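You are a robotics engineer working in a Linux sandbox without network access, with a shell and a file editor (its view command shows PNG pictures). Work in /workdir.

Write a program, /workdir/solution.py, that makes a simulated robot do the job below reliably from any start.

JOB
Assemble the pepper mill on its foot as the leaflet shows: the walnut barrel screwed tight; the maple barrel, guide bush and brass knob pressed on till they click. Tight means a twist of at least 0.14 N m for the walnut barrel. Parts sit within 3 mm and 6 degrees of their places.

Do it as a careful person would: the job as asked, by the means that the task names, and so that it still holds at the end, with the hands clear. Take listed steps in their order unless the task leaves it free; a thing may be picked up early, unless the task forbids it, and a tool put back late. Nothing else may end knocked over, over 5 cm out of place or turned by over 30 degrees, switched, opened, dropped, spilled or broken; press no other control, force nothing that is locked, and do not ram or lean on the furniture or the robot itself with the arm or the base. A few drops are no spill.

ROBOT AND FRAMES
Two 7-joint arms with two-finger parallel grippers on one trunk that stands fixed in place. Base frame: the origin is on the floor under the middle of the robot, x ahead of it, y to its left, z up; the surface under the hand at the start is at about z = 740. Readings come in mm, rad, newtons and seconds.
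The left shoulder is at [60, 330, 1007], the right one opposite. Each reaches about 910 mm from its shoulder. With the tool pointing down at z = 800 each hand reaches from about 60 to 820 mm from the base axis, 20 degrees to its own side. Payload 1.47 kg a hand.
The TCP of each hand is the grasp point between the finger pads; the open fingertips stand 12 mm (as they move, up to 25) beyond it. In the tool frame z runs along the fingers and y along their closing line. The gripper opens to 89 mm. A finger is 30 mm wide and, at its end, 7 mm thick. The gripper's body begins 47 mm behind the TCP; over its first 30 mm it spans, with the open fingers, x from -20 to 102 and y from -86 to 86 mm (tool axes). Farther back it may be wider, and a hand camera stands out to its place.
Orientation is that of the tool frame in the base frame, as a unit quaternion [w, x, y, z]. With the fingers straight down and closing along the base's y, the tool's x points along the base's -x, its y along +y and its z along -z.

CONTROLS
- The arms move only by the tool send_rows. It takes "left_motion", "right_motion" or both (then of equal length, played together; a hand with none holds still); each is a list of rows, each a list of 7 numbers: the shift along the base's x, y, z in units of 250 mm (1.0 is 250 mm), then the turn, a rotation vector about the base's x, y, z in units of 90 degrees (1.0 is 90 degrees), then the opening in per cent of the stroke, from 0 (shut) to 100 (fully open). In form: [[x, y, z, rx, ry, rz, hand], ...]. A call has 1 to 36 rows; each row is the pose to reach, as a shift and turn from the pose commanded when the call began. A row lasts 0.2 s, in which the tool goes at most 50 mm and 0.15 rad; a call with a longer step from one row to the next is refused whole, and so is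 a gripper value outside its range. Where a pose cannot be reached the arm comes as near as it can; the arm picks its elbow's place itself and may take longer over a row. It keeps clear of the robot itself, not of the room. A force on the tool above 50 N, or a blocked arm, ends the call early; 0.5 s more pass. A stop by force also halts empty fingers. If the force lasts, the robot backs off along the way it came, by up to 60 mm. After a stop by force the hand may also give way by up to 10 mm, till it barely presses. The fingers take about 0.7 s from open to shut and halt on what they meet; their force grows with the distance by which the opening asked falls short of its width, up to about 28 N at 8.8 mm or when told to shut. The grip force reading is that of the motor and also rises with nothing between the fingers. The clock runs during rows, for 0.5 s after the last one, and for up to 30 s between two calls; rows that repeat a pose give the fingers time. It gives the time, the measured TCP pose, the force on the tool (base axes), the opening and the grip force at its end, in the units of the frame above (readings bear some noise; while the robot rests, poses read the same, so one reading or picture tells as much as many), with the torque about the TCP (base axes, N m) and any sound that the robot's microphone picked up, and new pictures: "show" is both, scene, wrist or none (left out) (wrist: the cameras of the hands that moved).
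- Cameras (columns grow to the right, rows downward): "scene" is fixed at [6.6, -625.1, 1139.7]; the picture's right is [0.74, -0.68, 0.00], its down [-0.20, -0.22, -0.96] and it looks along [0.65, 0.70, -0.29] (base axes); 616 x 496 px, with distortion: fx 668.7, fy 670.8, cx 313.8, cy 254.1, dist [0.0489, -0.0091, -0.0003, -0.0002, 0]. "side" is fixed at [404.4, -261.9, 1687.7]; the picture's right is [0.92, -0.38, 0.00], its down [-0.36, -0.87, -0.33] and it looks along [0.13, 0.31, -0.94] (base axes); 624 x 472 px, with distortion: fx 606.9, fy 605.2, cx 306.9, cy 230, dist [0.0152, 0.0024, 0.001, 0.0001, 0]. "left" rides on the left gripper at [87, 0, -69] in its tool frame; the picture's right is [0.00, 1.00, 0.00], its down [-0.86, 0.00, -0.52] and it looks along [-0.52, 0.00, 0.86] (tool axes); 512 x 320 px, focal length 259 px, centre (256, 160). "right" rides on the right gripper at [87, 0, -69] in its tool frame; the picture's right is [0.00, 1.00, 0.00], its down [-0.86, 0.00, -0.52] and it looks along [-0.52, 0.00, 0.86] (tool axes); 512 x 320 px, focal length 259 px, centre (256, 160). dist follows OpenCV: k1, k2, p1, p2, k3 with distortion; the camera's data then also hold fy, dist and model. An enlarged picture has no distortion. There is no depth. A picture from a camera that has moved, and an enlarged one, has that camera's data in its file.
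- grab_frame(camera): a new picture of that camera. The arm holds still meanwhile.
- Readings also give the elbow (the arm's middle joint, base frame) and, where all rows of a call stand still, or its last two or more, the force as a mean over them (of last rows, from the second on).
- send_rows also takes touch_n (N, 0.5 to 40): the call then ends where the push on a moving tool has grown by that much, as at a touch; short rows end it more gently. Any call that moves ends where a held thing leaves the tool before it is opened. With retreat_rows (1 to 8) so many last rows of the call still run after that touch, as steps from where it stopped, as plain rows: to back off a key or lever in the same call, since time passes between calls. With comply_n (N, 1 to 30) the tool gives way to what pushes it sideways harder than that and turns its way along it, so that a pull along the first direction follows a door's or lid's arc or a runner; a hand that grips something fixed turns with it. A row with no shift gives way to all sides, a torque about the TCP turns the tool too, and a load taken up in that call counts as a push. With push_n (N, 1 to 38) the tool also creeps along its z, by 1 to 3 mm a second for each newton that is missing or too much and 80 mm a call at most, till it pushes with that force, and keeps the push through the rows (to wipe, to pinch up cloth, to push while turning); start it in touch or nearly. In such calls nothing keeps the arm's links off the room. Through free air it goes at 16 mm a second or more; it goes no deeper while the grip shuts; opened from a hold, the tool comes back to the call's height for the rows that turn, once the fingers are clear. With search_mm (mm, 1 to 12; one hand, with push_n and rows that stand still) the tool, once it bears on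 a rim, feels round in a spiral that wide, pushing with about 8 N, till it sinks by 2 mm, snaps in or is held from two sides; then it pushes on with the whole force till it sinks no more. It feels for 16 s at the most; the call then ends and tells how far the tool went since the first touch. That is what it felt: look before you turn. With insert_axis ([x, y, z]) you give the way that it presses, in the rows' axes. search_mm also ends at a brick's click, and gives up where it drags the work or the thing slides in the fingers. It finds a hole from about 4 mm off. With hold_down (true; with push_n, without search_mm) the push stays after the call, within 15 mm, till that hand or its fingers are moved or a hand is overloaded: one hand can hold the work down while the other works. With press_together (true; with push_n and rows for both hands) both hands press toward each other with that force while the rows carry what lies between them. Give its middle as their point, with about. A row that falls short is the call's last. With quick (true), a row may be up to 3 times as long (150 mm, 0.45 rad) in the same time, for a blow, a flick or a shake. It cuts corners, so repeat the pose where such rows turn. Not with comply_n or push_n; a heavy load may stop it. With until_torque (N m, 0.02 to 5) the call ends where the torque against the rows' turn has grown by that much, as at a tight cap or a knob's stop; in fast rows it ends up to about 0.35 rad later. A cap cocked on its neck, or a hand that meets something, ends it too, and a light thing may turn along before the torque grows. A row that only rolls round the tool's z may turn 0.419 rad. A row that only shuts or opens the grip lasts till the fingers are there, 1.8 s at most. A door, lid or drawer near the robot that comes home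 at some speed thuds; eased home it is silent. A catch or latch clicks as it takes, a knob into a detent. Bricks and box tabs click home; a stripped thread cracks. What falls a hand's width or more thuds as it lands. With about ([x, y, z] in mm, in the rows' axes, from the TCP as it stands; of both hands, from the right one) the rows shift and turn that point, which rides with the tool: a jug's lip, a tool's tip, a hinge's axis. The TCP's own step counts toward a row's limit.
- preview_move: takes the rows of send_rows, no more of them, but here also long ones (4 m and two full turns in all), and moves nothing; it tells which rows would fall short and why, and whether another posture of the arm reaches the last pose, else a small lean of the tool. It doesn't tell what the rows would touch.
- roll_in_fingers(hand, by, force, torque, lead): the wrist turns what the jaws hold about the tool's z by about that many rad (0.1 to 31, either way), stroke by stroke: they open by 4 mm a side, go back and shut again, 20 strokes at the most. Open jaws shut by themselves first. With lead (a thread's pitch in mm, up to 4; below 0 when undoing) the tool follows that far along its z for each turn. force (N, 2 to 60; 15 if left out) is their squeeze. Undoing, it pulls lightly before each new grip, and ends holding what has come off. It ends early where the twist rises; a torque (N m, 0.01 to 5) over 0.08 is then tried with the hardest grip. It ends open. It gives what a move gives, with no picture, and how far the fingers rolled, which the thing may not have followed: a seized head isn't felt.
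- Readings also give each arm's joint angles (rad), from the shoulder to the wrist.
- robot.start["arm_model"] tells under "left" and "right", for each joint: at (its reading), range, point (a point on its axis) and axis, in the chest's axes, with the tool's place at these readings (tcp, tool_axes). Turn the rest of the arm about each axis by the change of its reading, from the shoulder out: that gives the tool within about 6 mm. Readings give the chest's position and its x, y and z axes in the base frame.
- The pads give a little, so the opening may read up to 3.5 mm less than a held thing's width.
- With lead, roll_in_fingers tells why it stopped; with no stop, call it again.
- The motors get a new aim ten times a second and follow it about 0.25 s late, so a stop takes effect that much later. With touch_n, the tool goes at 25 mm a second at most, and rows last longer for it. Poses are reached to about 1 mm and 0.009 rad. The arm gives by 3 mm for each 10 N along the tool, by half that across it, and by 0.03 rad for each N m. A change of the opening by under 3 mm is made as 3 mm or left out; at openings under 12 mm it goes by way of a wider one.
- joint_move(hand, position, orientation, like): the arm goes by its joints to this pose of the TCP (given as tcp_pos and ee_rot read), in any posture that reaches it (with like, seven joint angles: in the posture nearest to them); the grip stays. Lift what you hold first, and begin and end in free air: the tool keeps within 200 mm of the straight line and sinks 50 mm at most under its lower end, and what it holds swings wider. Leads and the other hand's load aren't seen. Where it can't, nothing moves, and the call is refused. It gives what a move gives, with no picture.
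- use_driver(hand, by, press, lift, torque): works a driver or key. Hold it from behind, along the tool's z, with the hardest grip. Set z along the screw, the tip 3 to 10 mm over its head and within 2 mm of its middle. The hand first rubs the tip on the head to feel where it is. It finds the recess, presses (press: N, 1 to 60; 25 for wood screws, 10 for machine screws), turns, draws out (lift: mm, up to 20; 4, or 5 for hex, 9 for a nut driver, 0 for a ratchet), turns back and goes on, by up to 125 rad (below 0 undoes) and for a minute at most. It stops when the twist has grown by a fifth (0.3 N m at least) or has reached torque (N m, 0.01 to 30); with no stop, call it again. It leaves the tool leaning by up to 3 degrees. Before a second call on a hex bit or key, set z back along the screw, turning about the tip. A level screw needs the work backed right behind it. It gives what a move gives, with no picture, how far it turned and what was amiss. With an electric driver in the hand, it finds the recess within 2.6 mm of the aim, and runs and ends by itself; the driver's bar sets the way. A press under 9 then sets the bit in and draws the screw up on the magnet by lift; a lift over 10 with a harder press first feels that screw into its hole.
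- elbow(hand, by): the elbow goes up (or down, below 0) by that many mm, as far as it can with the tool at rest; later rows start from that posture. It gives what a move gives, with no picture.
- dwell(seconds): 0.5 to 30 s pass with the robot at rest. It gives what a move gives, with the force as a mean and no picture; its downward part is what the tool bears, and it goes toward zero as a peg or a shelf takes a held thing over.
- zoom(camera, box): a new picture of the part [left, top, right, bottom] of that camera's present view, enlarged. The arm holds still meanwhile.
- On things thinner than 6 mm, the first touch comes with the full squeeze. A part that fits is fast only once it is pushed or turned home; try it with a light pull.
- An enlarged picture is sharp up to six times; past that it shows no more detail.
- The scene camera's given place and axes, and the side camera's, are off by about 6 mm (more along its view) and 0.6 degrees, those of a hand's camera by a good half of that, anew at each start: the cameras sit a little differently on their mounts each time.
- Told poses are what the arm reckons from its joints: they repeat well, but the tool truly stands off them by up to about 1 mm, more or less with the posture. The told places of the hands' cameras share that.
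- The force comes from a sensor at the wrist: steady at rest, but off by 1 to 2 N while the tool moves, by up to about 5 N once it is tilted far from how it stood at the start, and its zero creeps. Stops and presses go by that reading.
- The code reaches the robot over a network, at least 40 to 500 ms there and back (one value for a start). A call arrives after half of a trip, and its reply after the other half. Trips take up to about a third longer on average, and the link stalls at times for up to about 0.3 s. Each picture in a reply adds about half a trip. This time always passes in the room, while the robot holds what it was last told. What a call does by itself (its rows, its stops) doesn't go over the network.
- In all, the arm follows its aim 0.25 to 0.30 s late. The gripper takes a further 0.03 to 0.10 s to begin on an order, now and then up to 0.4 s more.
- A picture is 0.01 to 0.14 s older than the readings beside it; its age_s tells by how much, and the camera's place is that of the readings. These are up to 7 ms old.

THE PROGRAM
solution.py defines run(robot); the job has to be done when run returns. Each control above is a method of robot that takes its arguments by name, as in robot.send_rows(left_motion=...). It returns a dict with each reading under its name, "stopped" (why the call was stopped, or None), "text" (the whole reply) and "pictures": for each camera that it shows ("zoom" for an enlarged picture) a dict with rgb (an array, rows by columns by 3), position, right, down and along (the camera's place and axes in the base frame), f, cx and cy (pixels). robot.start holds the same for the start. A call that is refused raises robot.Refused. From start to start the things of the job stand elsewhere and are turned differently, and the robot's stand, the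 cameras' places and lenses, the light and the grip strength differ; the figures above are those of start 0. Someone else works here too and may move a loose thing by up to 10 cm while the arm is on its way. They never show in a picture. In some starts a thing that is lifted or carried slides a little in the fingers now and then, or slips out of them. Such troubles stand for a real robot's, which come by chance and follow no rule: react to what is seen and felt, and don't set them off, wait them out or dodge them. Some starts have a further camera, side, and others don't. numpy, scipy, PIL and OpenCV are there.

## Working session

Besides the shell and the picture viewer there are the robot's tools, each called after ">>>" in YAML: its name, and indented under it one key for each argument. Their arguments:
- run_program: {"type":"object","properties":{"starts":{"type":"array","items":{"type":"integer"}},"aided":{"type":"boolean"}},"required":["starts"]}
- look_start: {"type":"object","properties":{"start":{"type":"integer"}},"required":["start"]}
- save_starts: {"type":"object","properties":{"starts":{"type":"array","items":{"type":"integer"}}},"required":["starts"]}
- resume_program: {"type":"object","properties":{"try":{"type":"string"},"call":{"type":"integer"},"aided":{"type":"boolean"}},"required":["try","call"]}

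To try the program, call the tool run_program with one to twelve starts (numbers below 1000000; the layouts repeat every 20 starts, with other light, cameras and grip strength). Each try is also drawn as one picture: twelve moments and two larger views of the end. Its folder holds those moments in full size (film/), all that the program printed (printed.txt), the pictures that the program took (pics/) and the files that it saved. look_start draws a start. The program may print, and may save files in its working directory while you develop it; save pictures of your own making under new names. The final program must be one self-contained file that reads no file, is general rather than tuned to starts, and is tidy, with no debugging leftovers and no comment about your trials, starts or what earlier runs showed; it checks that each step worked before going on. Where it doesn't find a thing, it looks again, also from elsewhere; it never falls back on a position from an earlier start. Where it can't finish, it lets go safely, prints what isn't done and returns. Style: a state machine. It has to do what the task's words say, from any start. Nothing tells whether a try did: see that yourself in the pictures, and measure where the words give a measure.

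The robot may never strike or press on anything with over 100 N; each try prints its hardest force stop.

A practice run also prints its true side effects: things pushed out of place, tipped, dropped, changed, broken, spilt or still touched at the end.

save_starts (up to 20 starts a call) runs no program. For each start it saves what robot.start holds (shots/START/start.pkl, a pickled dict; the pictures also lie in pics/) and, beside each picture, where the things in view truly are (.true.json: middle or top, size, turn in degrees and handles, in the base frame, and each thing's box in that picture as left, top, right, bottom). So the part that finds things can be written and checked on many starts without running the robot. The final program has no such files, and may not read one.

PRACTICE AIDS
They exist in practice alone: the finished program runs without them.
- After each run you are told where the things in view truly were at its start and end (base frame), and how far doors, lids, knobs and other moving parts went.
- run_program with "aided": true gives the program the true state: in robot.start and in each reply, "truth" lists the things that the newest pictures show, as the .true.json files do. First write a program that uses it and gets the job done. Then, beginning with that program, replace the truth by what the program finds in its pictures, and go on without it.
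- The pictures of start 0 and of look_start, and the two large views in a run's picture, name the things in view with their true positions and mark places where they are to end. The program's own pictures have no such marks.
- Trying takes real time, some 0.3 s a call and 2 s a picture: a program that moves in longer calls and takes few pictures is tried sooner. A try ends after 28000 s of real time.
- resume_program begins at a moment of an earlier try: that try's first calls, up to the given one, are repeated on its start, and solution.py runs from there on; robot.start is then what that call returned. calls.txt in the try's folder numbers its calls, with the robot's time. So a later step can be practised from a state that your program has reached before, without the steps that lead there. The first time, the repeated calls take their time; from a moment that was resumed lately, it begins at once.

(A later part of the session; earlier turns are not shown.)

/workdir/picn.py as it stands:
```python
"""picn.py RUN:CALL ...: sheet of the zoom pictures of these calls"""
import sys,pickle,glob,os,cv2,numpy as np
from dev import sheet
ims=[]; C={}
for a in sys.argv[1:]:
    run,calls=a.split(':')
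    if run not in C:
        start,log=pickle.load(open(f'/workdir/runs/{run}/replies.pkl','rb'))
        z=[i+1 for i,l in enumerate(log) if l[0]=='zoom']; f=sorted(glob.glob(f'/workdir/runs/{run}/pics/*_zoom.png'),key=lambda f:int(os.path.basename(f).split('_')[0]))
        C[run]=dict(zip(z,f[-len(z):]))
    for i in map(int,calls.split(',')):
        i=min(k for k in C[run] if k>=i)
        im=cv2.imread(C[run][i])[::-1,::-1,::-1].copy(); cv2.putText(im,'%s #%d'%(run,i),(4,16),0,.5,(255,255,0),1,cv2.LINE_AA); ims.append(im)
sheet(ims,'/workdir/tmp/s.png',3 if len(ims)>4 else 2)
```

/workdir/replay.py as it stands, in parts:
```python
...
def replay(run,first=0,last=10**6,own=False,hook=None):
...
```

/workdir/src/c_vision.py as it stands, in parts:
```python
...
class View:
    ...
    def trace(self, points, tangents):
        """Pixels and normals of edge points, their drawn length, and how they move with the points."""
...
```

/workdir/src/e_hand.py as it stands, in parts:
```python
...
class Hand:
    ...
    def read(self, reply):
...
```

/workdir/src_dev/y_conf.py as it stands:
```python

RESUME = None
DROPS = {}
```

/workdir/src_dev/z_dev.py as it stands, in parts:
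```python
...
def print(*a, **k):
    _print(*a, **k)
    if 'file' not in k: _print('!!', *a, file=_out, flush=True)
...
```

>>> run_program:
  starts: [34,35,36,37,38,39,40,42,43,44,45,50]
  aided: false

```text
start 34: the program ran to its end; ended at 916 s after 487 calls; force stops 0; side effects: none; picture: runs/034_start34/film.png
truly, at the start (base frame, mm): mill foot middle [510.0, 5.0, 766.0], turned -90.0 degrees; grinder shaft middle [560.0, 100.0, 830.0], turned -90.0 degrees; coil spring middle [385.0, 95.0, 761.0], turned -90.0 degrees; ring burr middle [385.0, 185.0, 765.0], turned -90.0 degrees; blue spring seat middle [475.0, 105.0, 758.0], turned -90.0 degrees; purple band middle [385.0, -95.0, 758.0], turned -90.0 degrees; domed mill head middle [490.0, -190.0, 771.0], turned -90.0 degrees; steel collar middle [465.0, -100.0, 758.0], turned -90.0 degrees; walnut barrel middle [555.0, -100.0, 788.0], turned -90.0 degrees; maple barrel middle [555.0, 190.0, 775.0], turned -90.0 degrees; guide bush middle [385.0, -185.0, 762.0], turned -90.0 degrees; brass knob middle [465.0, 190.0, 763.0], turned -90.0 degrees; assembly board middle [470.0, 5.0, 747.0], turned -90.0 degrees; leaflet middle [766.0, 53.0, 873.0], turned -88.0 degrees; yellow cloth middle [495.0, 460.0, 762.0], its own corners [[438.0, 520.0, 741.0], [389.0, 419.0, 744.0], [574.0, 459.0, 741.0], [538.0, 572.0, 741.0]], 24% lying open
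truly, at the end (base frame, mm): mill foot middle [510.0, 4.0, 766.0], turned -89.0 degrees; grinder shaft middle [510.0, 4.0, 838.0], turned -100.0 degrees; coil spring middle [510.0, 4.0, 783.0], turned -90.0 degrees; ring burr middle [510.0, 4.0, 773.0], turned -101.0 degrees; blue spring seat middle [510.0, 4.0, 794.0], turned -97.0 degrees; purple band middle [510.0, 4.0, 825.0], turned -89.0 degrees; domed mill head middle [510.0, 4.0, 888.0], turned -63.0 degrees; steel collar middle [510.0, 4.0, 909.0], turned -82.0 degrees; walnut barrel middle [510.0, 4.0, 804.0], turned -83.0 degrees; maple barrel middle [510.0, 4.0, 850.0], turned -110.0 degrees; guide bush middle [510.0, 4.0, 872.0], turned -78.0 degrees; brass knob middle [510.0, 4.0, 923.0], turned -107.0 degrees; yellow cloth middle [495.0, 460.0, 762.0], its own corners [[438.0, 520.0, 741.0], [389.0, 419.0, 744.0], [574.0, 459.0, 741.0], [538.0, 572.0, 741.0]], 24% lying open; assembly board middle [470.0, 5.0, 747.0], turned -90.0 degrees
Setback: the domed head slipped out of the fingers
calls 487 robot time 915.9

start 35: the program ran to its end; ended at 947 s after 522 calls; force stops 0; side effects: none; picture: runs/034_start35/film.png
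truly, at the start (base frame, mm): mill foot middle [532.0, -46.0, 766.0], turned -88.0 degrees; grinder shaft middle [580.0, 50.0, 830.0], turned -88.0 degrees; coil spring middle [405.0, 40.0, 761.0], turned -88.0 degrees; ring burr middle [402.0, 130.0, 765.0], turned -88.0 degrees; blue spring seat middle [495.0, 53.0, 758.0], turned -88.0 degrees; purple band middle [410.0, -150.0, 758.0], turned -88.0 degrees; domed mill head middle [518.0, -242.0, 771.0], turned -88.0 degrees; steel collar middle [490.0, -152.0, 758.0], turned -88.0 degrees; walnut barrel middle [580.0, -150.0, 788.0], turned -88.0 degrees; maple barrel middle [572.0, 140.0, 775.0], turned -88.0 degrees; guide bush middle [413.0, -240.0, 762.0], turned -88.0 degrees; brass knob middle [482.0, 137.0, 763.0], turned -88.0 degrees; assembly board middle [492.0, -47.0, 747.0], turned -88.0 degrees; leaflet middle [778.0, -78.0, 873.0], turned -88.0 degrees; yellow cloth middle [495.0, 410.0, 762.0], its own corners [[438.0, 470.0, 741.0], [389.0, 369.0, 744.0], [573.0, 409.0, 741.0], [538.0, 522.0, 741.0]], 24% lying open
truly, at the end (base frame, mm): mill foot middle [531.0, -46.0, 766.0], turned -89.0 degrees; grinder shaft middle [531.0, -47.0, 838.0], turned -98.0 degrees; coil spring middle [531.0, -47.0, 783.0], turned -88.0 degrees; ring burr middle [531.0, -47.0, 773.0], turned -110.0 degrees; blue spring seat middle [531.0, -47.0, 794.0], turned -95.0 degrees; purple band middle [531.0, -47.0, 825.0], turned -84.0 degrees; domed mill head middle [531.0, -47.0, 888.0], turned -67.0 degrees; steel collar middle [531.0, -47.0, 909.0], turned -90.0 degrees; walnut barrel middle [531.0, -46.0, 804.0], turned -99.0 degrees; maple barrel middle [531.0, -47.0, 850.0], turned -107.0 degrees;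 guide bush middle [531.0, -47.0, 872.0], turned -71.0 degrees; brass knob middle [531.0, -47.0, 923.0], turned -102.0 degrees; yellow cloth middle [495.0, 410.0, 762.0], its own corners [[438.0, 470.0, 741.0], [389.0, 369.0, 744.0], [573.0, 409.0, 741.0], [538.0, 522.0, 741.0]], 24% lying open; assembly board middle [492.0, -47.0, 747.0], turned -88.0 degrees
Setback: the ring burr slipped out of the fingers
calls 522 robot time 947.4

start 36: the program ran to its end; ended at 896 s after 468 calls; force stops 0; side effects: none; picture: runs/034_start36/film.png
truly, at the start (base frame, mm): mill foot middle [670.0, -42.0, 766.0], turned -88.0 degrees; grinder shaft middle [717.0, 55.0, 830.0], turned -88.0 degrees; coil spring middle [542.0, 44.0, 761.0], turned -88.0 degrees; ring burr middle [540.0, 134.0, 765.0], turned -88.0 degrees; blue spring seat middle [632.0, 57.0, 758.0], turned -88.0 degrees; purple band middle [548.0, -146.0, 758.0], turned -88.0 degrees; domed mill head middle [656.0, -237.0, 771.0], turned -88.0 degrees; steel collar middle [628.0, -148.0, 758.0], turned -88.0 degrees; walnut barrel middle [718.0, -145.0, 788.0], turned -88.0 degrees; maple barrel middle [709.0, 144.0, 775.0], turned -88.0 degrees; guide bush middle [551.0, -236.0, 762.0], turned -88.0 degrees; brass knob middle [619.0, 142.0, 763.0], turned -88.0 degrees; assembly board middle [630.0, -43.0, 747.0], turned -88.0 degrees; yellow cloth middle [645.0, 410.0, 762.0], its own corners [[588.0, 470.0, 741.0], [539.0, 369.0, 744.0], [723.0, 409.0, 741.0], [688.0, 522.0, 741.0]], 24% lying open
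truly, at the end (base frame, mm): mill foot middle [670.0, -43.0, 766.0], turned -89.0 degrees; grinder shaft middle [670.0, -43.0, 838.0], turned -97.0 degrees; coil spring middle [670.0, -43.0, 783.0], turned -91.0 degrees; ring burr middle [671.0, -43.0, 773.0], turned -93.0 degrees; blue spring seat middle [670.0, -43.0, 794.0], turned -95.0 degrees; purple band middle [670.0, -43.0, 825.0], turned -84.0 degrees; domed mill head middle [670.0, -43.0, 888.0], turned -71.0 degrees; steel collar middle [670.0, -43.0, 909.0], turned -81.0 degrees; walnut barrel middle [670.0, -43.0, 804.0], turned -97.0 degrees; maple barrel middle [670.0, -43.0, 850.0], turned -103.0 degrees; guide bush middle [670.0, -43.0, 872.0], turned -73.0 degrees; brass knob middle [670.0, -43.0, 923.0], turned -110.0 degrees; yellow cloth middle [645.0, 410.0, 762.0], its own corners [[588.0, 470.0, 741.0], [539.0, 369.0, 744.0], [723.0, 409.0, 741.0], [688.0, 522.0, 741.0]], 24% lying open
calls 468 robot time 896.2

start 37: the program ran to its end; ended at 864 s after 472 calls; force stops 0; side effects: none; picture: runs/034_start37/film.png
truly, at the start (base frame, mm): mill foot middle [610.0, -45.0, 766.0], turned -90.0 degrees; grinder shaft middle [660.0, 50.0, 830.0], turned -90.0 degrees; coil spring middle [485.0, 45.0, 761.0], turned -90.0 degrees; ring burr middle [485.0, 135.0, 765.0], turned -90.0 degrees; blue spring seat middle [575.0, 55.0, 758.0], turned -90.0 degrees; purple band middle [485.0, -145.0, 758.0], turned -90.0 degrees; domed mill head middle [590.0, -240.0, 771.0], turned -90.0 degrees; steel collar middle [565.0, -150.0, 758.0], turned -90.0 degrees; walnut barrel middle [655.0, -150.0, 788.0], turned -90.0 degrees; maple barrel middle [655.0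, 140.0, 775.0], turned -90.0 degrees; guide bush middle [485.0, -235.0, 762.0], turned -90.0 degrees; brass knob middle [565.0, 140.0, 763.0], turned -90.0 degrees; assembly board middle [570.0, -45.0, 747.0], turned -90.0 degrees; yellow cloth middle [595.0, 410.0, 762.0], its own corners [[538.0, 470.0, 741.0], [489.0, 369.0, 744.0], [673.0, 409.0, 741.0], [638.0, 522.0, 741.0]], 24% lying open
truly, at the end (base frame, mm): mill foot middle [610.0, -44.0, 766.0], turned -91.0 degrees; grinder shaft middle [610.0, -44.0, 838.0], turned -96.0 degrees; coil spring middle [610.0, -44.0, 783.0], turned -92.0 degrees; ring burr middle [610.0, -44.0, 773.0], turned -100.0 degrees; blue spring seat middle [610.0, -44.0, 794.0], turned -97.0 degrees; purple band middle [610.0, -44.0, 825.0], turned -86.0 degrees; domed mill head middle [610.0, -44.0, 888.0], turned -72.0 degrees; steel collar middle [610.0, -44.0, 909.0], turned -82.0 degrees; walnut barrel middle [610.0, -44.0, 804.0], turned -97.0 degrees; maple barrel middle [610.0, -44.0, 850.0], turned -106.0 degrees; guide bush middle [610.0, -44.0, 872.0], turned -75.0 degrees; brass knob middle [610.0, -44.0, 923.0], turned -104.0 degrees; yellow cloth middle [595.0, 410.0, 762.0], its own corners [[538.0, 470.0, 741.0], [489.0, 369.0, 744.0], [673.0, 409.0, 741.0], [638.0, 522.0, 741.0]], 24% lying open; assembly board middle [570.0, -45.0, 747.0], turned -90.0 degrees
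calls 472 robot time 864.4

start 38: the program ran to its end; ended at 1674 s after 750 calls; force stops 0; side effects: none; picture: runs/034_start38/film.png
truly, at the start (base frame, mm): mill foot middle [510.0, 55.0, 766.0], turned -90.0 degrees; grinder shaft middle [560.0, 150.0, 830.0], turned -90.0 degrees; coil spring middle [385.0, 145.0, 761.0], turned -90.0 degrees; ring burr middle [385.0, 235.0, 765.0], turned -90.0 degrees; blue spring seat middle [475.0, 155.0, 758.0], turned -90.0 degrees; purple band middle [385.0, -45.0, 758.0], turned -90.0 degrees; domed mill head middle [490.0, -140.0, 771.0], turned -90.0 degrees; steel collar middle [465.0, -50.0, 758.0], turned -90.0 degrees; walnut barrel middle [555.0, -50.0, 788.0], turned -90.0 degrees; maple barrel middle [555.0, 240.0, 775.0], turned -90.0 degrees; guide bush middle [385.0, -135.0, 762.0], turned -90.0 degrees; brass knob middle [465.0, 240.0, 763.0], turned -90.0 degrees; assembly board middle [470.0, 55.0, 747.0], turned -90.0 degrees; leaflet middle [736.0, 99.0, 873.0], turned -88.0 degrees; yellow cloth middle [495.0, 510.0, 762.0], its own corners [[438.0, 570.0, 741.0], [389.0, 469.0, 744.0], [574.0, 509.0, 741.0], [538.0, 622.0, 741.0]], 24% lying open
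truly, at the end (base frame, mm): mill foot middle [511.0, 55.0, 766.0], turned -90.0 degrees; grinder shaft middle [511.0, 55.0, 838.0], turned -103.0 degrees; coil spring middle [511.0, 54.0, 783.0], turned -98.0 degrees; ring burr middle [511.0, 55.0, 773.0], turned -104.0 degrees; blue spring seat middle [511.0, 55.0, 794.0], turned -89.0 degrees; purple band middle [511.0, 55.0, 825.0], turned -91.0 degrees; domed mill head middle [511.0, 55.0, 888.0], turned -73.0 degrees; steel collar middle [511.0, 55.0, 909.0], turned -84.0 degrees; walnut barrel middle [511.0, 55.0, 804.0], turned -75.0 degrees; maple barrel middle [511.0, 55.0, 850.0], turned -111.0 degrees; guide bush middle [511.0, 55.0, 872.0], turned -80.0 degrees; brass knob middle [511.0, 55.0, 923.0], turned -108.0 degrees; yellow cloth middle [495.0, 510.0, 762.0], its own corners [[438.0, 570.0, 741.0], [389.0, 469.0, 744.0], [574.0, 509.0, 741.0], [538.0, 622.0, 741.0]], 24% lying open; assembly board middle [470.0, 55.0, 747.0], turned -90.0 degrees
Setback: the coil spring is not at its height on the mill
Setback: the coil spring is not where it should be
Setback: the coil spring is not where it should be
Setback: the coil spring is not where it should be
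Setback: the coil spring is not where it should be
The coil spring is not on the board or near it
calls 750 robot time 1674.3

start 39: the program ran to its end; ended at 912 s after 486 calls; force stops 0; side effects: none; picture: runs/034_start39/film.png
truly, at the start (base frame, mm): mill foot middle [680.0, 6.0, 766.0], turned -88.0 degrees; grinder shaft middle [727.0, 103.0, 830.0], turned -88.0 degrees; coil spring middle [553.0, 93.0, 761.0], turned -88.0 degrees; ring burr middle [550.0, 183.0, 765.0], turned -88.0 degrees; blue spring seat middle [642.0, 105.0, 758.0], turned -88.0 degrees; purple band middle [558.0, -97.0, 758.0], turned -88.0 degrees; domed mill head middle [666.0, -189.0, 771.0], turned -88.0 degrees; steel collar middle [638.0, -100.0, 758.0], turned -88.0 degrees; walnut barrel middle [728.0, -97.0, 788.0], turned -88.0 degrees; maple barrel middle [720.0, 193.0, 775.0], turned -88.0 degrees; guide bush middle [561.0, -187.0, 762.0], turned -88.0 degrees; brass knob middle [630.0, 190.0, 763.0], turned -88.0 degrees; assembly board middle [640.0, 5.0, 747.0], turned -88.0 degrees
truly, at the end (base frame, mm): mill foot middle [683.0, 0.0, 766.0], turned -89.0 degrees; grinder shaft middle [684.0, -1.0, 838.0], turned -99.0 degrees; coil spring middle [684.0, -1.0, 783.0], turned -93.0 degrees; ring burr middle [683.0, 0.0, 773.0], turned -93.0 degrees; blue spring seat middle [684.0, -1.0, 794.0], turned -94.0 degrees; purple band middle [683.0, 0.0, 825.0], turned -85.0 degrees; domed mill head middle [684.0, 0.0, 888.0], turned -73.0 degrees; steel collar middle [684.0, 0.0, 909.0], turned -80.0 degrees; walnut barrel middle [683.0, 0.0, 804.0], turned -93.0 degrees; maple barrel middle [684.0, 0.0, 850.0], turned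 -104.0 degrees; guide bush middle [684.0, 0.0, 872.0], turned -73.0 degrees; brass knob middle [684.0, -1.0, 923.0], turned -113.0 degrees; yellow cloth middle [645.0, 460.0, 762.0], its own corners [[588.0, 520.0, 741.0], [539.0, 419.0, 744.0], [724.0, 459.0, 741.0], [688.0, 572.0, 741.0]], 24% lying open
calls 486 robot time 911.5

start 40: the program ran to its end; ended at 888 s after 492 calls; force stops 0; side effects: none; picture: runs/034_start40/film.png
truly, at the start (base frame, mm): mill foot middle [610.0, -45.0, 766.0], turned -90.0 degrees; grinder shaft middle [660.0, 50.0, 830.0], turned -90.0 degrees; coil spring middle [485.0, 45.0, 761.0], turned -90.0 degrees; ring burr middle [485.0, 135.0, 765.0], turned -90.0 degrees; blue spring seat middle [575.0, 55.0, 758.0], turned -90.0 degrees; purple band middle [485.0, -145.0, 758.0], turned -90.0 degrees; domed mill head middle [590.0, -240.0, 771.0], turned -90.0 degrees; steel collar middle [565.0, -150.0, 758.0], turned -90.0 degrees; walnut barrel middle [655.0, -150.0, 788.0], turned -90.0 degrees; maple barrel middle [655.0, 140.0, 775.0], turned -90.0 degrees; guide bush middle [485.0, -235.0, 762.0], turned -90.0 degrees; brass knob middle [565.0, 140.0, 763.0], turned -90.0 degrees; assembly board middle [570.0, -45.0, 747.0], turned -90.0 degrees; yellow cloth middle [595.0, 410.0, 762.0], its own corners [[538.0, 470.0, 741.0], [489.0, 369.0, 744.0], [673.0, 409.0, 741.0], [638.0, 522.0, 741.0]], 24% lying open
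truly, at the end (base frame, mm): mill foot middle [611.0, -45.0, 766.0], turned -91.0 degrees; grinder shaft middle [610.0, -45.0, 838.0], turned -96.0 degrees; coil spring middle [610.0, -45.0, 783.0], turned -93.0 degrees; ring burr middle [610.0, -45.0, 773.0], turned -100.0 degrees; blue spring seat middle [610.0, -45.0, 794.0], turned -89.0 degrees; purple band middle [610.0, -45.0, 825.0], turned -86.0 degrees; domed mill head middle [611.0, -45.0, 888.0], turned -72.0 degrees; steel collar middle [610.0, -45.0, 909.0], turned -82.0 degrees; walnut barrel middle [611.0, -45.0, 804.0], turned -94.0 degrees; maple barrel middle [611.0, -45.0, 850.0], turned -107.0 degrees; guide bush middle [611.0, -45.0, 872.0], turned -69.0 degrees; brass knob middle [610.0, -45.0, 923.0], turned -104.0 degrees; yellow cloth middle [595.0, 410.0, 762.0], its own corners [[538.0, 470.0, 741.0], [489.0, 369.0, 744.0], [673.0, 409.0, 741.0], [638.0, 522.0, 741.0]], 24% lying open; assembly board middle [570.0, -45.0, 747.0], turned -90.0 degrees
Setback: the blue spring seat is not where it should be
calls 492 robot time 888.4

start 42: the program ran to its end; ended at 781 s after 450 calls; force stops 0; side effects: none; picture: runs/034_start42/film.png
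truly, at the start (base frame, mm): mill foot middle [610.0, 105.0, 766.0], turned -90.0 degrees; grinder shaft middle [660.0, 200.0, 830.0], turned -90.0 degrees; coil spring middle [485.0, 195.0, 761.0], turned -90.0 degrees; ring burr middle [485.0, 285.0, 765.0], turned -90.0 degrees; blue spring seat middle [575.0, 205.0, 758.0], turned -90.0 degrees; purple band middle [485.0, 5.0, 758.0], turned -90.0 degrees; domed mill head middle [590.0, -90.0, 771.0], turned -90.0 degrees; steel collar middle [565.0, 0.0, 758.0], turned -90.0 degrees; walnut barrel middle [655.0, 0.0, 788.0], turned -90.0 degrees; maple barrel middle [655.0, 290.0, 775.0], turned -90.0 degrees; guide bush middle [485.0, -85.0, 762.0], turned -90.0 degrees; brass knob middle [565.0, 290.0, 763.0], turned -90.0 degrees; yellow cloth middle [595.0, 560.0, 762.0], its own corners [[538.0, 620.0, 741.0], [489.0, 519.0, 744.0], [674.0, 559.0, 741.0], [638.0, 672.0, 741.0]], 24% lying open; assembly board middle [570.0, 105.0, 747.0], turned -90.0 degrees
truly, at the end (base frame, mm): mill foot middle [611.0, 104.0, 766.0], turned -90.0 degrees; grinder shaft middle [610.0, 104.0, 838.0], turned -100.0 degrees; coil spring middle [611.0, 104.0, 783.0], turned -92.0 degrees; ring burr middle [610.0, 104.0, 773.0], turned -117.0 degrees; blue spring seat middle [611.0, 105.0, 794.0], turned -81.0 degrees; purple band middle [611.0, 104.0, 825.0], turned -75.0 degrees; domed mill head middle [611.0, 105.0, 888.0], turned -74.0 degrees; steel collar middle [610.0, 104.0, 909.0], turned -80.0 degrees; walnut barrel middle [611.0, 104.0, 804.0], turned -71.0 degrees; maple barrel middle [611.0, 104.0, 850.0], turned -110.0 degrees; guide bush middle [611.0, 104.0, 872.0], turned -68.0 degrees; brass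 knob middle [610.0, 104.0, 923.0], turned -108.0 degrees; yellow cloth middle [595.0, 560.0, 762.0], its own corners [[538.0, 620.0, 741.0], [489.0, 519.0, 744.0], [674.0, 559.0, 741.0], [638.0, 672.0, 741.0]], 24% lying open; assembly board middle [570.0, 105.0, 747.0], turned -90.0 degrees
calls 450 robot time 781.2

start 43: the program ran to its end; ended at 884 s after 467 calls; force stops 0; side effects: none; picture: runs/034_start43/film.png
truly, at the start (base frame, mm): mill foot middle [510.0, 105.0, 766.0], turned -90.0 degrees; grinder shaft middle [560.0, 200.0, 830.0], turned -90.0 degrees; coil spring middle [385.0, 195.0, 761.0], turned -90.0 degrees; ring burr middle [385.0, 285.0, 765.0], turned -90.0 degrees; blue spring seat middle [475.0, 205.0, 758.0], turned -90.0 degrees; purple band middle [385.0, 5.0, 758.0], turned -90.0 degrees; domed mill head middle [490.0, -90.0, 771.0], turned -90.0 degrees; steel collar middle [465.0, 0.0, 758.0], turned -90.0 degrees; walnut barrel middle [555.0, 0.0, 788.0], turned -90.0 degrees; maple barrel middle [555.0, 290.0, 775.0], turned -90.0 degrees; guide bush middle [385.0, -85.0, 762.0], turned -90.0 degrees; brass knob middle [465.0, 290.0, 763.0], turned -90.0 degrees; assembly board middle [470.0, 105.0, 747.0], turned -90.0 degrees; leaflet middle [789.0, 181.0, 873.0], turned -82.0 degrees
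truly, at the end (base frame, mm): mill foot middle [510.0, 109.0, 766.0], turned -91.0 degrees; grinder shaft middle [509.0, 109.0, 838.0], turned -103.0 degrees; coil spring middle [510.0, 108.0, 783.0], turned -95.0 degrees; ring burr middle [510.0, 109.0, 773.0], turned -110.0 degrees; blue spring seat middle [509.0, 108.0, 794.0], turned -83.0 degrees; purple band middle [510.0, 109.0, 825.0], turned -71.0 degrees; domed mill head middle [510.0, 108.0, 888.0], turned -71.0 degrees; steel collar middle [509.0, 109.0, 909.0], turned -77.0 degrees; walnut barrel middle [510.0, 109.0, 804.0], turned -74.0 degrees; maple barrel middle [510.0, 109.0, 850.0], turned -113.0 degrees; guide bush middle [510.0, 109.0, 872.0], turned -64.0 degrees; brass knob middle [509.0, 109.0, 923.0], turned -112.0 degrees; yellow cloth middle [495.0, 560.0, 762.0], its own corners [[438.0, 620.0, 741.0], [389.0, 519.0, 744.0], [574.0, 559.0, 741.0], [538.0, 672.0, 741.0]], 24% lying open; assembly board middle [470.0, 105.0, 747.0], turned -90.0 degrees
calls 467 robot time 884.2

start 44: the program ran to its end; ended at 869 s after 483 calls; force stops 0; side effects: none; picture: runs/034_start44/film.png
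truly, at the start (base frame, mm): mill foot middle [510.0, 5.0, 766.0], turned -90.0 degrees; grinder shaft middle [560.0, 100.0, 830.0], turned -90.0 degrees; coil spring middle [385.0, 95.0, 761.0], turned -90.0 degrees; ring burr middle [385.0, 185.0, 765.0], turned -90.0 degrees; blue spring seat middle [475.0, 105.0, 758.0], turned -90.0 degrees; purple band middle [385.0, -95.0, 758.0], turned -90.0 degrees; domed mill head middle [490.0, -190.0, 771.0], turned -90.0 degrees; steel collar middle [465.0, -100.0, 758.0], turned -90.0 degrees; walnut barrel middle [555.0, -100.0, 788.0], turned -90.0 degrees; maple barrel middle [555.0, 190.0, 775.0], turned -90.0 degrees; guide bush middle [385.0, -185.0, 762.0], turned -90.0 degrees; brass knob middle [465.0, 190.0, 763.0], turned -90.0 degrees; assembly board middle [470.0, 5.0, 747.0], turned -90.0 degrees; yellow cloth middle [495.0, 460.0, 762.0], its own corners [[438.0, 520.0, 741.0], [389.0, 419.0, 744.0], [574.0, 459.0, 741.0], [538.0, 572.0, 741.0]], 24% lying open
truly, at the end (base frame, mm): mill foot middle [510.0, 4.0, 766.0], turned -89.0 degrees; grinder shaft middle [510.0, 4.0, 838.0], turned -101.0 degrees; coil spring middle [511.0, 4.0, 783.0], turned -80.0 degrees; ring burr middle [511.0, 4.0, 773.0], turned -100.0 degrees; blue spring seat middle [510.0, 4.0, 794.0], turned -97.0 degrees; purple band middle [510.0, 4.0, 825.0], turned -90.0 degrees; domed mill head middle [511.0, 4.0, 888.0], turned -71.0 degrees; steel collar middle [510.0, 4.0, 909.0], turned -82.0 degrees; walnut barrel middle [510.0, 4.0, 804.0], turned -85.0 degrees; maple barrel middle [510.0, 4.0, 850.0], turned -110.0 degrees; guide bush middle [510.0, 4.0, 872.0], turned -78.0 degrees; brass knob middle [510.0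, 4.0, 923.0], turned -108.0 degrees; yellow cloth middle [495.0, 460.0, 762.0], its own corners [[438.0, 520.0, 741.0], [389.0, 419.0, 744.0], [574.0, 459.0, 741.0], [538.0, 572.0, 741.0]], 24% lying open; assembly board middle [470.0, 5.0, 747.0], turned -90.0 degrees
Setback: the coil spring is not where it should be
calls 483 robot time 868.8

start 45: the program ran to its end; ended at 913 s after 477 calls; force stops 0; side effects: none; picture: runs/034_start45/film.png
truly, at the start (base frame, mm): mill foot middle [660.0, 55.0, 766.0], turned -90.0 degrees; grinder shaft middle [710.0, 150.0, 830.0], turned -90.0 degrees; coil spring middle [535.0, 145.0, 761.0], turned -90.0 degrees; ring burr middle [535.0, 235.0, 765.0], turned -90.0 degrees; blue spring seat middle [625.0, 155.0, 758.0], turned -90.0 degrees; purple band middle [535.0, -45.0, 758.0], turned -90.0 degrees; domed mill head middle [640.0, -140.0, 771.0], turned -90.0 degrees; steel collar middle [615.0, -50.0, 758.0], turned -90.0 degrees; walnut barrel middle [705.0, -50.0, 788.0], turned -90.0 degrees; maple barrel middle [705.0, 240.0, 775.0], turned -90.0 degrees; guide bush middle [535.0, -135.0, 762.0], turned -90.0 degrees; brass knob middle [615.0, 240.0, 763.0], turned -90.0 degrees; assembly board middle [620.0, 55.0, 747.0], turned -90.0 degrees; yellow cloth middle [645.0, 510.0, 762.0], its own corners [[588.0, 570.0, 741.0], [539.0, 469.0, 744.0], [724.0, 509.0, 741.0], [688.0, 622.0, 741.0]], 24% lying open
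truly, at the end (base frame, mm): mill foot middle [661.0, 55.0, 766.0], turned -91.0 degrees; grinder shaft middle [661.0, 55.0, 838.0], turned -100.0 degrees; coil spring middle [661.0, 54.0, 783.0], turned -92.0 degrees; ring burr middle [661.0, 55.0, 773.0], turned -105.0 degrees; blue spring seat middle [661.0, 55.0, 794.0], turned -88.0 degrees; purple band middle [660.0, 55.0, 825.0], turned -77.0 degrees; domed mill head middle [661.0, 55.0, 888.0], turned -75.0 degrees; steel collar middle [661.0, 55.0, 909.0], turned -83.0 degrees; walnut barrel middle [661.0, 55.0, 804.0], turned -78.0 degrees; maple barrel middle [661.0, 55.0, 850.0], turned -107.0 degrees; guide bush middle [661.0, 55.0, 872.0], turned -80.0 degrees; brass knob middle [661.0, 55.0, 923.0], turned -105.0 degrees; yellow cloth middle [645.0, 510.0, 762.0], its own corners [[588.0, 570.0, 741.0], [539.0, 469.0, 744.0], [724.0, 509.0, 741.0], [688.0, 622.0, 741.0]], 24% lying open
Setback: the walnut barrel is not where it should be
calls 477 robot time 913.0

start 50: the program ran to its end; ended at 980 s after 484 calls; force stops 0; side effects: none; picture: runs/034_start50/film.png
truly, at the start (base frame, mm): mill foot middle [602.0, -49.0, 766.0], turned -89.0 degrees; grinder shaft middle [650.0, 46.0, 830.0], turned -89.0 degrees; coil spring middle [475.0, 39.0, 761.0], turned -89.0 degrees; ring burr middle [474.0, 129.0, 765.0], turned -89.0 degrees; blue spring seat middle [565.0, 50.0, 758.0], turned -89.0 degrees; purple band middle [478.0, -151.0, 758.0], turned -89.0 degrees; domed mill head middle [585.0, -245.0, 771.0], turned -89.0 degrees; steel collar middle [558.0, -155.0, 758.0], turned -89.0 degrees; walnut barrel middle [648.0, -154.0, 788.0], turned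 -89.0 degrees; maple barrel middle [644.0, 136.0, 775.0], turned -89.0 degrees; guide bush middle [480.0, -241.0, 762.0], turned -89.0 degrees; brass knob middle [554.0, 135.0, 763.0], turned -89.0 degrees; assembly board middle [562.0, -50.0, 747.0], turned -89.0 degrees; yellow cloth middle [595.0, 410.0, 762.0], its own corners [[538.0, 470.0, 741.0], [489.0, 369.0, 744.0], [673.0, 409.0, 741.0], [638.0, 522.0, 741.0]], 24% lying open
truly, at the end (base frame, mm): mill foot middle [602.0, -51.0, 766.0], turned -91.0 degrees; grinder shaft middle [602.0, -51.0, 838.0], turned -95.0 degrees; coil spring middle [603.0, -51.0, 783.0], turned -105.0 degrees; ring burr middle [602.0, -50.0, 773.0], turned -87.0 degrees; blue spring seat middle [602.0, -51.0, 794.0], turned -97.0 degrees; purple band middle [602.0, -50.0, 825.0], turned -90.0 degrees; domed mill head middle [603.0, -51.0, 888.0], turned -70.0 degrees; steel collar middle [602.0, -51.0, 909.0], turned -81.0 degrees; walnut barrel middle [602.0, -51.0, 804.0], turned -96.0 degrees; maple barrel middle [602.0, -51.0, 850.0], turned -105.0 degrees; guide bush middle [602.0, -51.0, 872.0], turned -73.0 degrees; brass knob middle [602.0, -51.0, 923.0], turned -103.0 degrees; yellow cloth middle [595.0, 410.0, 762.0], its own corners [[538.0, 470.0, 741.0], [489.0, 369.0, 744.0], [673.0, 409.0, 741.0], [638.0, 522.0, 741.0]], 24% lying open; assembly board middle [562.0, -50.0, 747.0], turned -89.0 degrees
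Setback: the ring burr is not where it should be
calls 484 robot time 980.4
```

```bash
cd /workdir && python3 summ.py 034 | cut -c1-520; awk '/^== aim coil/,/^== search/' runs/034_start38/trace.txt | head -40 | tr -s ' ' | cut -c1-200
```

```text
034_start34 coil:gap-0.2/2.2d walnut:gap5.0/0.2d maple:l12N/3.3 maple:gap4.4/0.4d maple:p18N/4.1* bush:gap1.0/0.4d bush:p24N/1.5* <Setback: the domed head slipped out of the fingers> head:gap-0.4/1.9d knob:gap1.4/3.0d knob:p30N/1.7* | twist 0.048 0.223 0.234 | low
034_start35 <Setback: the ring burr slipped out of the fingers> walnut:gap5.1/0.3d maple:l13N/2.5 maple:gap5.4/0.4d maple:p21N/5.1* bush:gap1.5/0.5d bush:p34N/1.6* head:gap0.3/2.2d knob:gap1.3/3.0d knob:p32N/1.7* | twist 0.036 0.192 0.197 0.204 0.149 0.157 0.108 0.057 0.022 0.106 0.200 0.014 0.252 | low
034_start36 walnut:gap5.0/0.2d walnut:gap-1.6/0.3d maple:l11N/3.2 maple:gap5.0/1.7d maple:p20N/4.6* bush:gap1.4/0.2d bush:p32N/1.7* knob:gap1.5/1.8d knob:p21N/1.7* | twist -0.013 0.167 0.151 0.172 | low
034_start37 walnut:gap5.2/0.1d maple:l12N/3.2 maple:gap5.2/0.1d maple:p20N/4.9* bush:gap1.4/0.2d bush:p34N/1.5* knob:gap1.8/1.7d knob:p23N/1.3* | twist -0.033 0.089 0.002 0.015 0.019 0.127 0.155 | low
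034_start38 coil:gap-13.2/2.2d <Setback: the coil spring is not at its height on the mill> <Setback: the coil spring is not where it should be> <Setback: the coil spring is not where it should be> <Setback: the coil spring is not where it should be> <Setback: the coil spring is not where it should be> <The coil spring is not on the board or near it> coil:gap-0.6/3.8d walnut:gap5.2/0.3d band:l0N/3.3 maple:l13N/2.6 maple:gap5.6/0.2d maple:p21N/5.5* bush:gap1.3/0.1d bush:p17N/1.7* head:gap0.1/3.6d knob:gap1.5/1.8d kno
034_start39 burr:l1N/3.3 walnut:gap4.9/0.1d maple:l14N/3.3 maple:gap4.9/1.0d maple:p24N/4.9* bush:gap1.6/0.4d bush:p32N/2.0* knob:gap1.3/3.1d knob:p30N/1.7* | twist -0.027 0.174 | low
034_start40 coil:gap0.4/3.5d burr:l0N/3.1 <Setback: the blue spring seat is not where it should be> walnut:gap5.0/0.2d maple:l12N/2.9 maple:gap4.4/0.2d maple:p19N/3.9* bush:gap1.1/0.3d bush:p30N/1.8* knob:gap1.3/0.6d knob:p18N/1.6* | twist 0.064 0.225 0.219 0.255 | low #127seat:0.14
034_start42 walnut:gap5.5/0.1d maple:l9N/3.1 maple:gap6.0/1.1d maple:p21N/6.0* bush:gap2.0/0.5d bush:p31N/1.7* knob:gap1.5/2.2d knob:p20N/1.5* | twist -0.127 0.028 0.042 0.042 0.063 | low
034_start43 coil:gap0.4/2.6d burr:l1N/3.6 walnut:l8N/2.1 walnut:gap5.6/0.0d walnut:gap1.0/0.7d maple:l13N/3.5 maple:gap5.4/2.0d maple:p19N/4.3* maple:gap0.9/0.1d bush:gap1.6/0.1d bush:p23N/1.5* knob:gap1.8/0.6d knob:p23N/1.5* | twist -0.007 0.146 0.140 0.166 0.143 0.177 | low
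034_start44 <Setback: the coil spring is not where it should be> coil:gap0.7/2.1d walnut:gap4.8/0.2d maple:l11N/2.7 maple:gap5.3/0.4d maple:p22N/5.0* bush:gap0.9/0.3d bush:p36N/1.9* knob:gap1.5/2.6d knob:p29N/1.5* | twist 0.042 0.200 0.239 | low #69coil:0.16
034_start45 <Setback: the walnut barrel is not where it should be> walnut:gap4.8/0.2d maple:l13N/3.2 maple:gap5.2/0.9d maple:p24N/5.1* bush:gap1.5/0.4d bush:p25N/1.4* knob:gap1.1/5.3d knob:p23N/1.4* knob:gap-0.1/2.4d | twist -0.003 0.209 | low #145walnut:0.15
034_start50 coil:gap0.1/3.5d <Setback: the ring burr is not where it should be> walnut:gap5.0/0.1d maple:l11N/3.1 maple:gap5.6/1.8d maple:p22N/5.7* bush:gap1.6/0.4d bush:p26N/1.8* head:gap0.1/3.4d knob:gap1.5/1.6d knob:p26N/1.8* | twist 0.048 0.176 0.198 0.248 | low #96burr:0.21
== aim coil #78 t=145
 #79 see coil [508.36 53.68 935.64] lean [7.4 0.9] d [-1.51 -0.6 0.27] share 0.72 first 0.59 
 -> [509.62 53.98 935.31]
 #79 see foot [511.39 54.51 922.35] lean [0.8 0.1] d [ 1.53 0.49 -0.89] share 0.84 
 -> [509.87 54.07 923.23]
 #81 see coil [508.81 53.59 929.32] lean [-0.2 0.9] d [-1.45 -0.44 0.11] share 0.69 
 -> [510.24 53.98 929.14]
 #81 see foot [512.19 54.6 922.8 ] lean [-0.2 -0.1] d [ 2.32 0.53 -0.43] share 0.80 
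 -> [509.67 54.02 923.46]
== lower coil #82 t=150
 #83 sink left touched False pos [500.79 52.58 947.53] load [510.16 54.67 917.24] F [ 0.1 -1. -0.8] op 11.6
 #84 sink left touched False pos [500.49 51.58 817.73] load [509.86 53.67 787.44] F [ 0.2 -0.8 -0.6] op 11.2
 #85 send_rows ["stopped in row 8 (left hand): the force on the tool changed by as much as was asked; the commanded pose now lies on the row's line, as far along as th"]
 #85 sink left touched True pos [500.69 51.68 807.83] load [510.06 53.77 777.54] F [ 0.3 -0.9 -0.6] op 11.2
 #86 grip left asked 25 opening 24.8 pos [500.69 51.68 807.83]
== check coil #87 t=165
 #88 see foot [509.63 54.08 755.06] lean [0.2 0. ] d [-0.36 -0.49 1.06] share 0.70 
 #88 see coil [509.65 53.73 763.89] lean [1.9 1.2] d [ 0.02 -0.35 -13.17] share 0.75 
!! Setback: the coil spring is not at its height on the mill
== recover coil #88 t=165
 #89 grip left asked 38 opening 37.6 pos [455.5 42.31 853.97]
== survey coil #89 t=168
 #92 survey {'knob': (0.93, 465, 240), 'collar': (0.83, 463, -51), 'foot': (0.75, 510, 54), 'burr': (0.73, 384, 235), 'seat': (0.74, 474, 155), 'walnut': (0.61, 554, -51), 'band': (0.45, 383, -45)}
 #95 survey {'head': (0.96, 491, -142), 'band': (0.81, 384, -46), 'bush': (0.82, 385, -136), 'walnut': (0.77, 555, -51), 'foot': (0.74, 511, 54), 'collar': (0.79, 465, -51), 'seat': (0.62, 475, 154)}
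 #97 survey {'head': (0.96, 491, -143), 'knob': (0.95, 465, 239), 'band': (0.8, 385, -47), 'bush': (0.81, 385, -137), 'maple': (0.78, 555, 239), 'walnut': (0.77, 556, -52), 'collar': (0.79, 465, -52),
 #100 survey {'head': (0.94, 490, -143), 'knob': (0.95, 465, 241), 'band': (0.82, 383, -46), 'maple': (0.75, 554, 240), 'walnut': (0.74, 555, -52), 'burr': (0.75, 384, 235), 'foot': (0.71, 510, 54), '
== calibrate coil #100 t=201
== search coil #100 t=201
```

```bash
cd /workdir && cat > tw.py <<'E'
import sys,re,glob,numpy as np
for pat in sys.argv[1:]:
  for f in sorted(glob.glob(f'/workdir/runs/{pat}*/trace.txt')):
    L=open(f).read().split('\n'); rows=[]
    for i,l in enumerate(L):
        if ' twist ' in l:
            v=[np.array(x.split(),float) for x in re.findall(r'\[(.*?)\]',l)]
            free='grip' in L[i-1] and 'asked 45' in L[i-1]
            if free: z=v; side=L[i-1].split()[2]; rows.append('|')
            else: rows.append('%.2f/%.2f'%(v[1][2]-z[1][2],v[3][2]-z[3][2]))
    print(f.split('/')[-2],side,*rows)
E
python3 tw.py 033 034; sed -n '/^def locate/,/^def [a-z]*(/p' src/c_vision.py; python3 picn.py 034_start38:88
```

```text
033_start21 left | 0.17/-0.18 0.15/-0.14 0.17/-0.15 0.20/-0.19
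033_start26 left | 0.01/-0.02 0.19/-0.14 0.21/-0.21
033_start27 left | 0.17/-0.19
033_start28 left | 0.16/-0.13 0.16/-0.15 0.18/-0.17 0.17/-0.18 0.19/-0.15 0.16/-0.14 0.04/-0.04 0.04/-0.01 0.05/-0.03 0.22/-0.18
033_start29 left | 0.17/-0.16 0.19/-0.20
033_start31 right | -0.15/0.11 -0.14/0.12 -0.15/0.17 -0.18/0.14 -0.19/0.17
033_start32 left | 0.17/-0.17 0.19/-0.21
033_start33 left | 0.22/-0.25
034_start34 left | 0.16/-0.18 0.19/-0.18
034_start35 right | -0.14/0.17 -0.15/0.17 -0.17/0.16 -0.09/0.13 -0.10/0.13 -0.04/0.09 0.03/0.05 0.04/0.00 -0.05/0.08 -0.11/0.21 | -0.27/0.20
034_start36 right | -0.17/0.19 -0.17/0.16 -0.19/0.19
034_start37 right | -0.15/0.10 -0.07/0.01 -0.07/0.03 -0.07/0.04 -0.16/0.16 -0.19/0.19
034_start38 left | 0.16/-0.16 0.16/-0.18 0.17/-0.21
034_start39 right | -0.23/0.18
034_start40 right | -0.15/0.17 -0.16/0.15 -0.19/0.19
034_start42 left | 0.16/-0.14 0.18/-0.16 0.17/-0.17 0.20/-0.17
034_start43 left | 0.16/-0.14 0.14/-0.15 0.17/-0.18 0.14/-0.16 0.17/-0.20
034_start44 left | 0.16/-0.15 0.21/-0.18
034_start45 left | 0.25/-0.17
034_start50 right | -0.12/0.14 -0.14/0.16 -0.20/0.20
def locate(shape, view, mean, sigma, thorough=True):
    """Search a view for a shape near a pose. Gives the best pose and its share of matching edges."""
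    middle = shape.middle(mean)
    width = max(2 * shape.radius, 14) / view.mm_per_pixel(middle)
    finest = int(np.clip(np.log2(1.5 * shape.rough / view.mm_per_pixel(middle)), 0, 2))
    top = int(np.clip(np.log2(width / 44), finest, 2))
    coarse = view.halved(top)
    pixels, normals, length, _ = coarse.trace(*visible_edges(shape, mean, coarse, 2.0))
    reach = int(min(3 * sigma[:3].max() / coarse.mm_per_pixel(middle), 60)) + 2
    grid = np.stack(np.meshgrid(*[np.arange(-reach, reach + 1)] * 2), -1)
    rays = unit(coarse.ray(coarse.project(middle) + grid))
    depth = (rays * (middle - view.eye) / sigma[:3] ** 2).sum(-1) / (rays ** 2 / sigma[:3] ** 2).sum(-1)
    shifts = view.eye + rays * depth[..., None] - middle
    scores = coarse.shift_scores(pixels, normals, length, reach) - 0.006 * ((shifts / sigma[:3]) ** 2).sum(-1)

    def fit(pose, first):
        for level in range(first, finest - 1, -1):
            reaches = (3, 3, 2, 2) if level == first else (3, 2, 2)
            pose, share = refine(shape, view.halved(level), pose, mean, sigma, reaches)
        return share - 0.006 * (((pose - mean) / sigma) ** 2).sum(), pose, share

    starts = [mean + np.r_[shifts[v, u], 0, 0, 0] for u, v in peaks(scores.astype(np.float32), 4)]
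    fits = [fit(pose, top) for pose in starts] + [fit(pose, max(top - 1, finest)) for pose in (mean, starts[0])]
    _, best, share = max(fits, key=lambda found: found[0])
    if thorough and share < 0.8:
        step = 3 * view.halved(finest).mm_per_pixel(middle)
        deeper = (middle - view.eye) * min(step / max(shape.radius, (shape.top - shape.bottom) / 2), 0.03)
        hops = (deeper, step * view.axes[1], step * view.axes[0])
        fits += [fit(np.r_[best[:3] + sign * hop, mean[3:]], finest) for hop in hops for sign in (1, -1)]
    return max(fits, key=lambda found: found[0])[1:]
```

View /workdir/tmp/s.png

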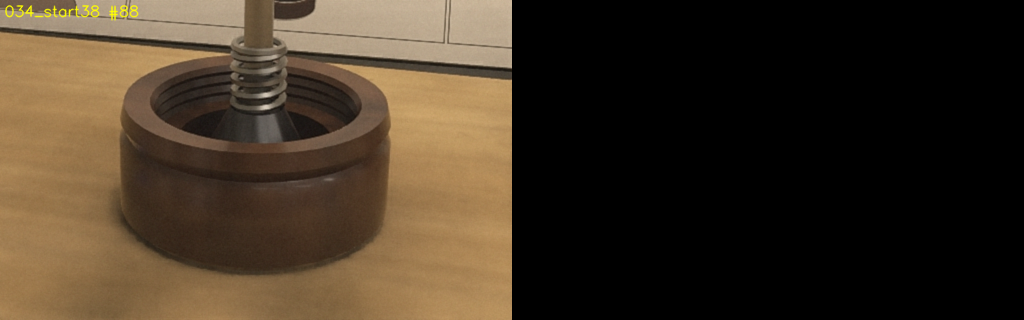

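```bash
cd /workdir && cat replay.py; grep -h -A2 '^== check coil' runs/03[34]*/trace.txt | grep 'see coil' | sed 's/.*d \[/[/' | tr -s ' ' | tr '\n' ';'; echo; grep -A3 -E '^== check coil' runs/025_start10/trace.txt runs/027*/trace.txt | tr -s ' ' | cut -c1-170
```

```text
"""replay.py RUN [first last]: re-runs solution code on recorded replies, draws the fits to tmp/fit/"""
import sys,os,pickle,glob,shutil,numpy as np,cv2
from PIL import Image
class Done(BaseException): pass
class Replay:
    class Refused(Exception): pass
    def __init__(s,run,last):
        s.dir=f'/workdir/runs/{run}'; s.start,s.log=pickle.load(open(s.dir+'/replies.pkl','rb')); s.i=0; s.last=last
        s.files=iter(sorted(glob.glob(s.dir+'/pics/*_zoom.png'),key=lambda f:int(os.path.basename(f).split('_')[0])))
    def __getattr__(s,m):
        def call(**kw):
            if s.i>=min(len(s.log),s.last): raise Done
            mm,k,rep=s.log[s.i]
            if mm!=m: print('diverged at',s.i+1,m,mm); raise Done
            s.i+=1
            if isinstance(rep,str): raise s.Refused(rep)
            rep=dict(rep); rep['pictures']={c:dict(p,rgb=np.array(Image.open(next(s.files)).convert('RGB'))) for c,p in rep['pictures'].items()}
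            return rep
        return call
def replay(run,first=0,last=10**6,own=False,hook=None):
    os.makedirs('/workdir/tmp/fit',exist_ok=True); os.chdir('/workdir/tmp')
    G={}
    src=''.join(open(f).read() for f in sorted(glob.glob('/workdir/src/*.py')))+open('/workdir/src_dev/y_conf.py').read()+open('/workdir/src_dev/z_dev.py').read() if own else open(f'/workdir/runs/{run}/solution.py').read()
    exec(compile(src,'sol','exec'),G); R=Replay(run,last); ims={}
    def draw(name,shape,view,mean,pose,share):
        if hook: hook(R.i,name,shape,view,mean,pose,share,G)
        if R.i<first: return
        if R.i not in ims:
            rgb=np.clip(np.exp(view.image)-40,0,255); ims[R.i]=[cv2.resize((255*(rgb/255.)**.7).astype(np.uint8),None,fx=1.25,fy=1.25,interpolation=cv2.INTER_CUBIC),'']
        im=ims[R.i][0]; ims[R.i][1]+=' %s %.2f'%(name,share)
        for u,w in (view.project(G['visible_edges'](shape,pose,view,7.)[0])+.5)*1.25-.5:
            if 0<=u<im.shape[1] and 0<=w<im.shape[0]: cv2.circle(im,(int(u*16),int(w*16)),13,(0,255,0) if name!='foot' else (255,0,255),-1,cv2.LINE_AA,4)
    G['HOOK'].append(draw)
    try: G['run'](R)
    except Done: pass
    for i,(im,t) in ims.items():
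        im=np.ascontiguousarray(im[::-1,::-1]); cv2.putText(im,'#%d%s'%(i,t),(4,16),0,.55,(255,255,0),1,cv2.LINE_AA); cv2.imwrite(f'/workdir/tmp/fit/{run}_{i}.png',im[...,::-1])
    return G
if __name__=='__main__':
    run=sys.argv[1]; want=[int(a) for a in sys.argv[2:]]
    if not all(os.path.exists(f'/workdir/tmp/fit/{run}_{i}.png') for i in want): replay(run,0,max(want)+1)
    from dev import sheet
    sheet([cv2.imread(f'/workdir/tmp/fit/{run}_{i}.png')[...,::-1] for i in want if os.path.exists(f'/workdir/tmp/fit/{run}_{i}.png')],'/workdir/tmp/s.png',2 if len(want)<7 else 3)
[ 0.36 -0.31 -0.52] share 0.71 ;[-0.01 -0.82 0.14] share 0.66 ;[-0.17 -0.11 -0.38] share 0.73 ;[ 0.4 -0.91 -0.1 ] share 0.76 ;[ 0.13 -0.65 0.27] share 0.74 ;[ 0.23 -0.2 -0.62] share 0.66 ;[-0. -0.49 -0.04] share 0.75 ;[ 0.31 -0.07 0.01] share 0.67 ;[ 0.08 -0.63 -0.21] share 0.73 ;[ 0.04 -0.5 -0.47] share 0.69 ;[-0.08 -0.43 0.31] share 0.71 ;[ 0.12 -0.39 0.12] share 0.69 ;[ 0.02 -0.35 -13.17] share 0.75 ;[-0.02 -0.5 -0.57] share 0.76 ;[ 0.25 -0.75 0.07] share 0.69 ;[ 0.06 -0.54 0.37] share 0.71 ;[ 0.19 -0.73 -0.14] share 0.76 ;[ 0.07 -0.45 0.37] share 0.77 ;[-0.11 -0.75 0.65] share 0.70 ;[ 0.19 -0.65 -0.4 ] share 0.76 ;[ 0.02 -0.36 0.09] share 0.73 ;
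runs/025_start10/trace.txt:== check coil #84 t=158
runs/025_start10/trace.txt- #85 see foot [601.32 -47.89 753.99] lean [0.2 0. ] d [-1.23 -0.06 -0.01] share 0.73 TRUE [602.0, -49.0] z[754.0, 778.0] t0
runs/025_start10/trace.txt- #85 see coil [601.26 -47.66 763.07] lean [-3.6 1.6] d [ -0.07 0.23 -12.93] share 0.50 first 0.50 TRUE [619.0, 118.0] z[752.0, 768.0] t90
runs/025_start10/trace.txt- #85 check 
--
runs/027_start10/trace.txt:== check coil #10 t=161
runs/027_start10/trace.txt- #11 see foot [601.69 -48.16 754.13] lean [0.2 0. ] d [-0.99 -0.42 0.13] share 0.72 TRUE [602.0, -49.0] z[754.0, 778.0] t0
runs/027_start10/trace.txt- #11 see coil [601.8 -47.87 762.74] lean [ 1.8 -1.2] d [ 0.11 0.29 -13.39] share 0.65 TRUE [864.0, -740.0] z[-2.0, 14.0] t90
runs/027_start10/trace.txt-!! Setback: the coil spring is not at its height on the mill
```

```bash
cd /workdir && cat > t10.py <<'E'
import sys,numpy as np
from replay import replay
for run,at in (('034_start38',88),('025_start10',85),('033_start26',None),('033_start31',None)):
    done=[]
    def hook(i,name,shape,view,mean,pose,share,G):
        if name=='coil' and abs(mean[2]-776)<2.5 and not done:
            done.append(1)
            for s in (0.5,1,1.5,2):
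                p,sh=G['_locate'](shape,view,mean,G['doubt'](0.3,s,0.05)); print(run,i,s,(p-mean).round(2),round(sh,2))
    replay(run,10**6,at+1 if at else 92,hook=hook)
E
python3 t10.py 2>&1 | grep -v '^calls'
```

```text
034_start38 88 0.5 [ 0.13 -0.66 -0.2  -0.02  0.02 -0.  ] 0.69
034_start38 88 1 [ 0.03 -0.51 -0.28  0.03 -0.   -0.  ] 0.7
034_start38 88 1.5 [ 0.03 -0.52 -0.27  0.03 -0.   -0.  ] 0.7
034_start38 88 2 [ 0.03 -0.52 -0.27  0.03 -0.   -0.  ] 0.7
Setback: the coil spring is not at its height on the mill
Setback: the coil spring slipped out of the fingers
025_start10 85 0.5 [-0.06  0.28 -0.39  0.02  0.03 -0.  ] 0.41
025_start10 85 1 [-0.01  0.2  -0.35  0.01  0.05 -0.  ] 0.42
025_start10 85 1.5 [ 0.    0.19 -0.35  0.    0.05 -0.  ] 0.41
025_start10 85 2 [ 0.01  0.19 -0.37  0.01  0.05 -0.  ] 0.41
033_start26 84 0.5 [ 0.01 -0.81  0.13  0.02  0.01 -0.  ] 0.66
033_start26 84 1 [ 0.01 -0.82  0.13  0.02  0.01 -0.  ] 0.66
033_start26 84 1.5 [-0.01 -0.82  0.14  0.02  0.01 -0.  ] 0.66
033_start26 84 2 [-0.   -0.82  0.14  0.02  0.01 -0.  ] 0.66
033_start31 87 0.5 [ 0.03 -0.44 -0.26 -0.    0.04 -0.  ] 0.67
033_start31 87 1 [ 0.15 -0.18 -0.24 -0.04 -0.02 -0.  ] 0.66
033_start31 87 1.5 [ 0.21 -0.2  -0.63 -0.02 -0.01 -0.  ] 0.66
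033_start31 87 2 [ 0.21 -0.2  -0.63 -0.02 -0.01 -0.  ] 0.66
```

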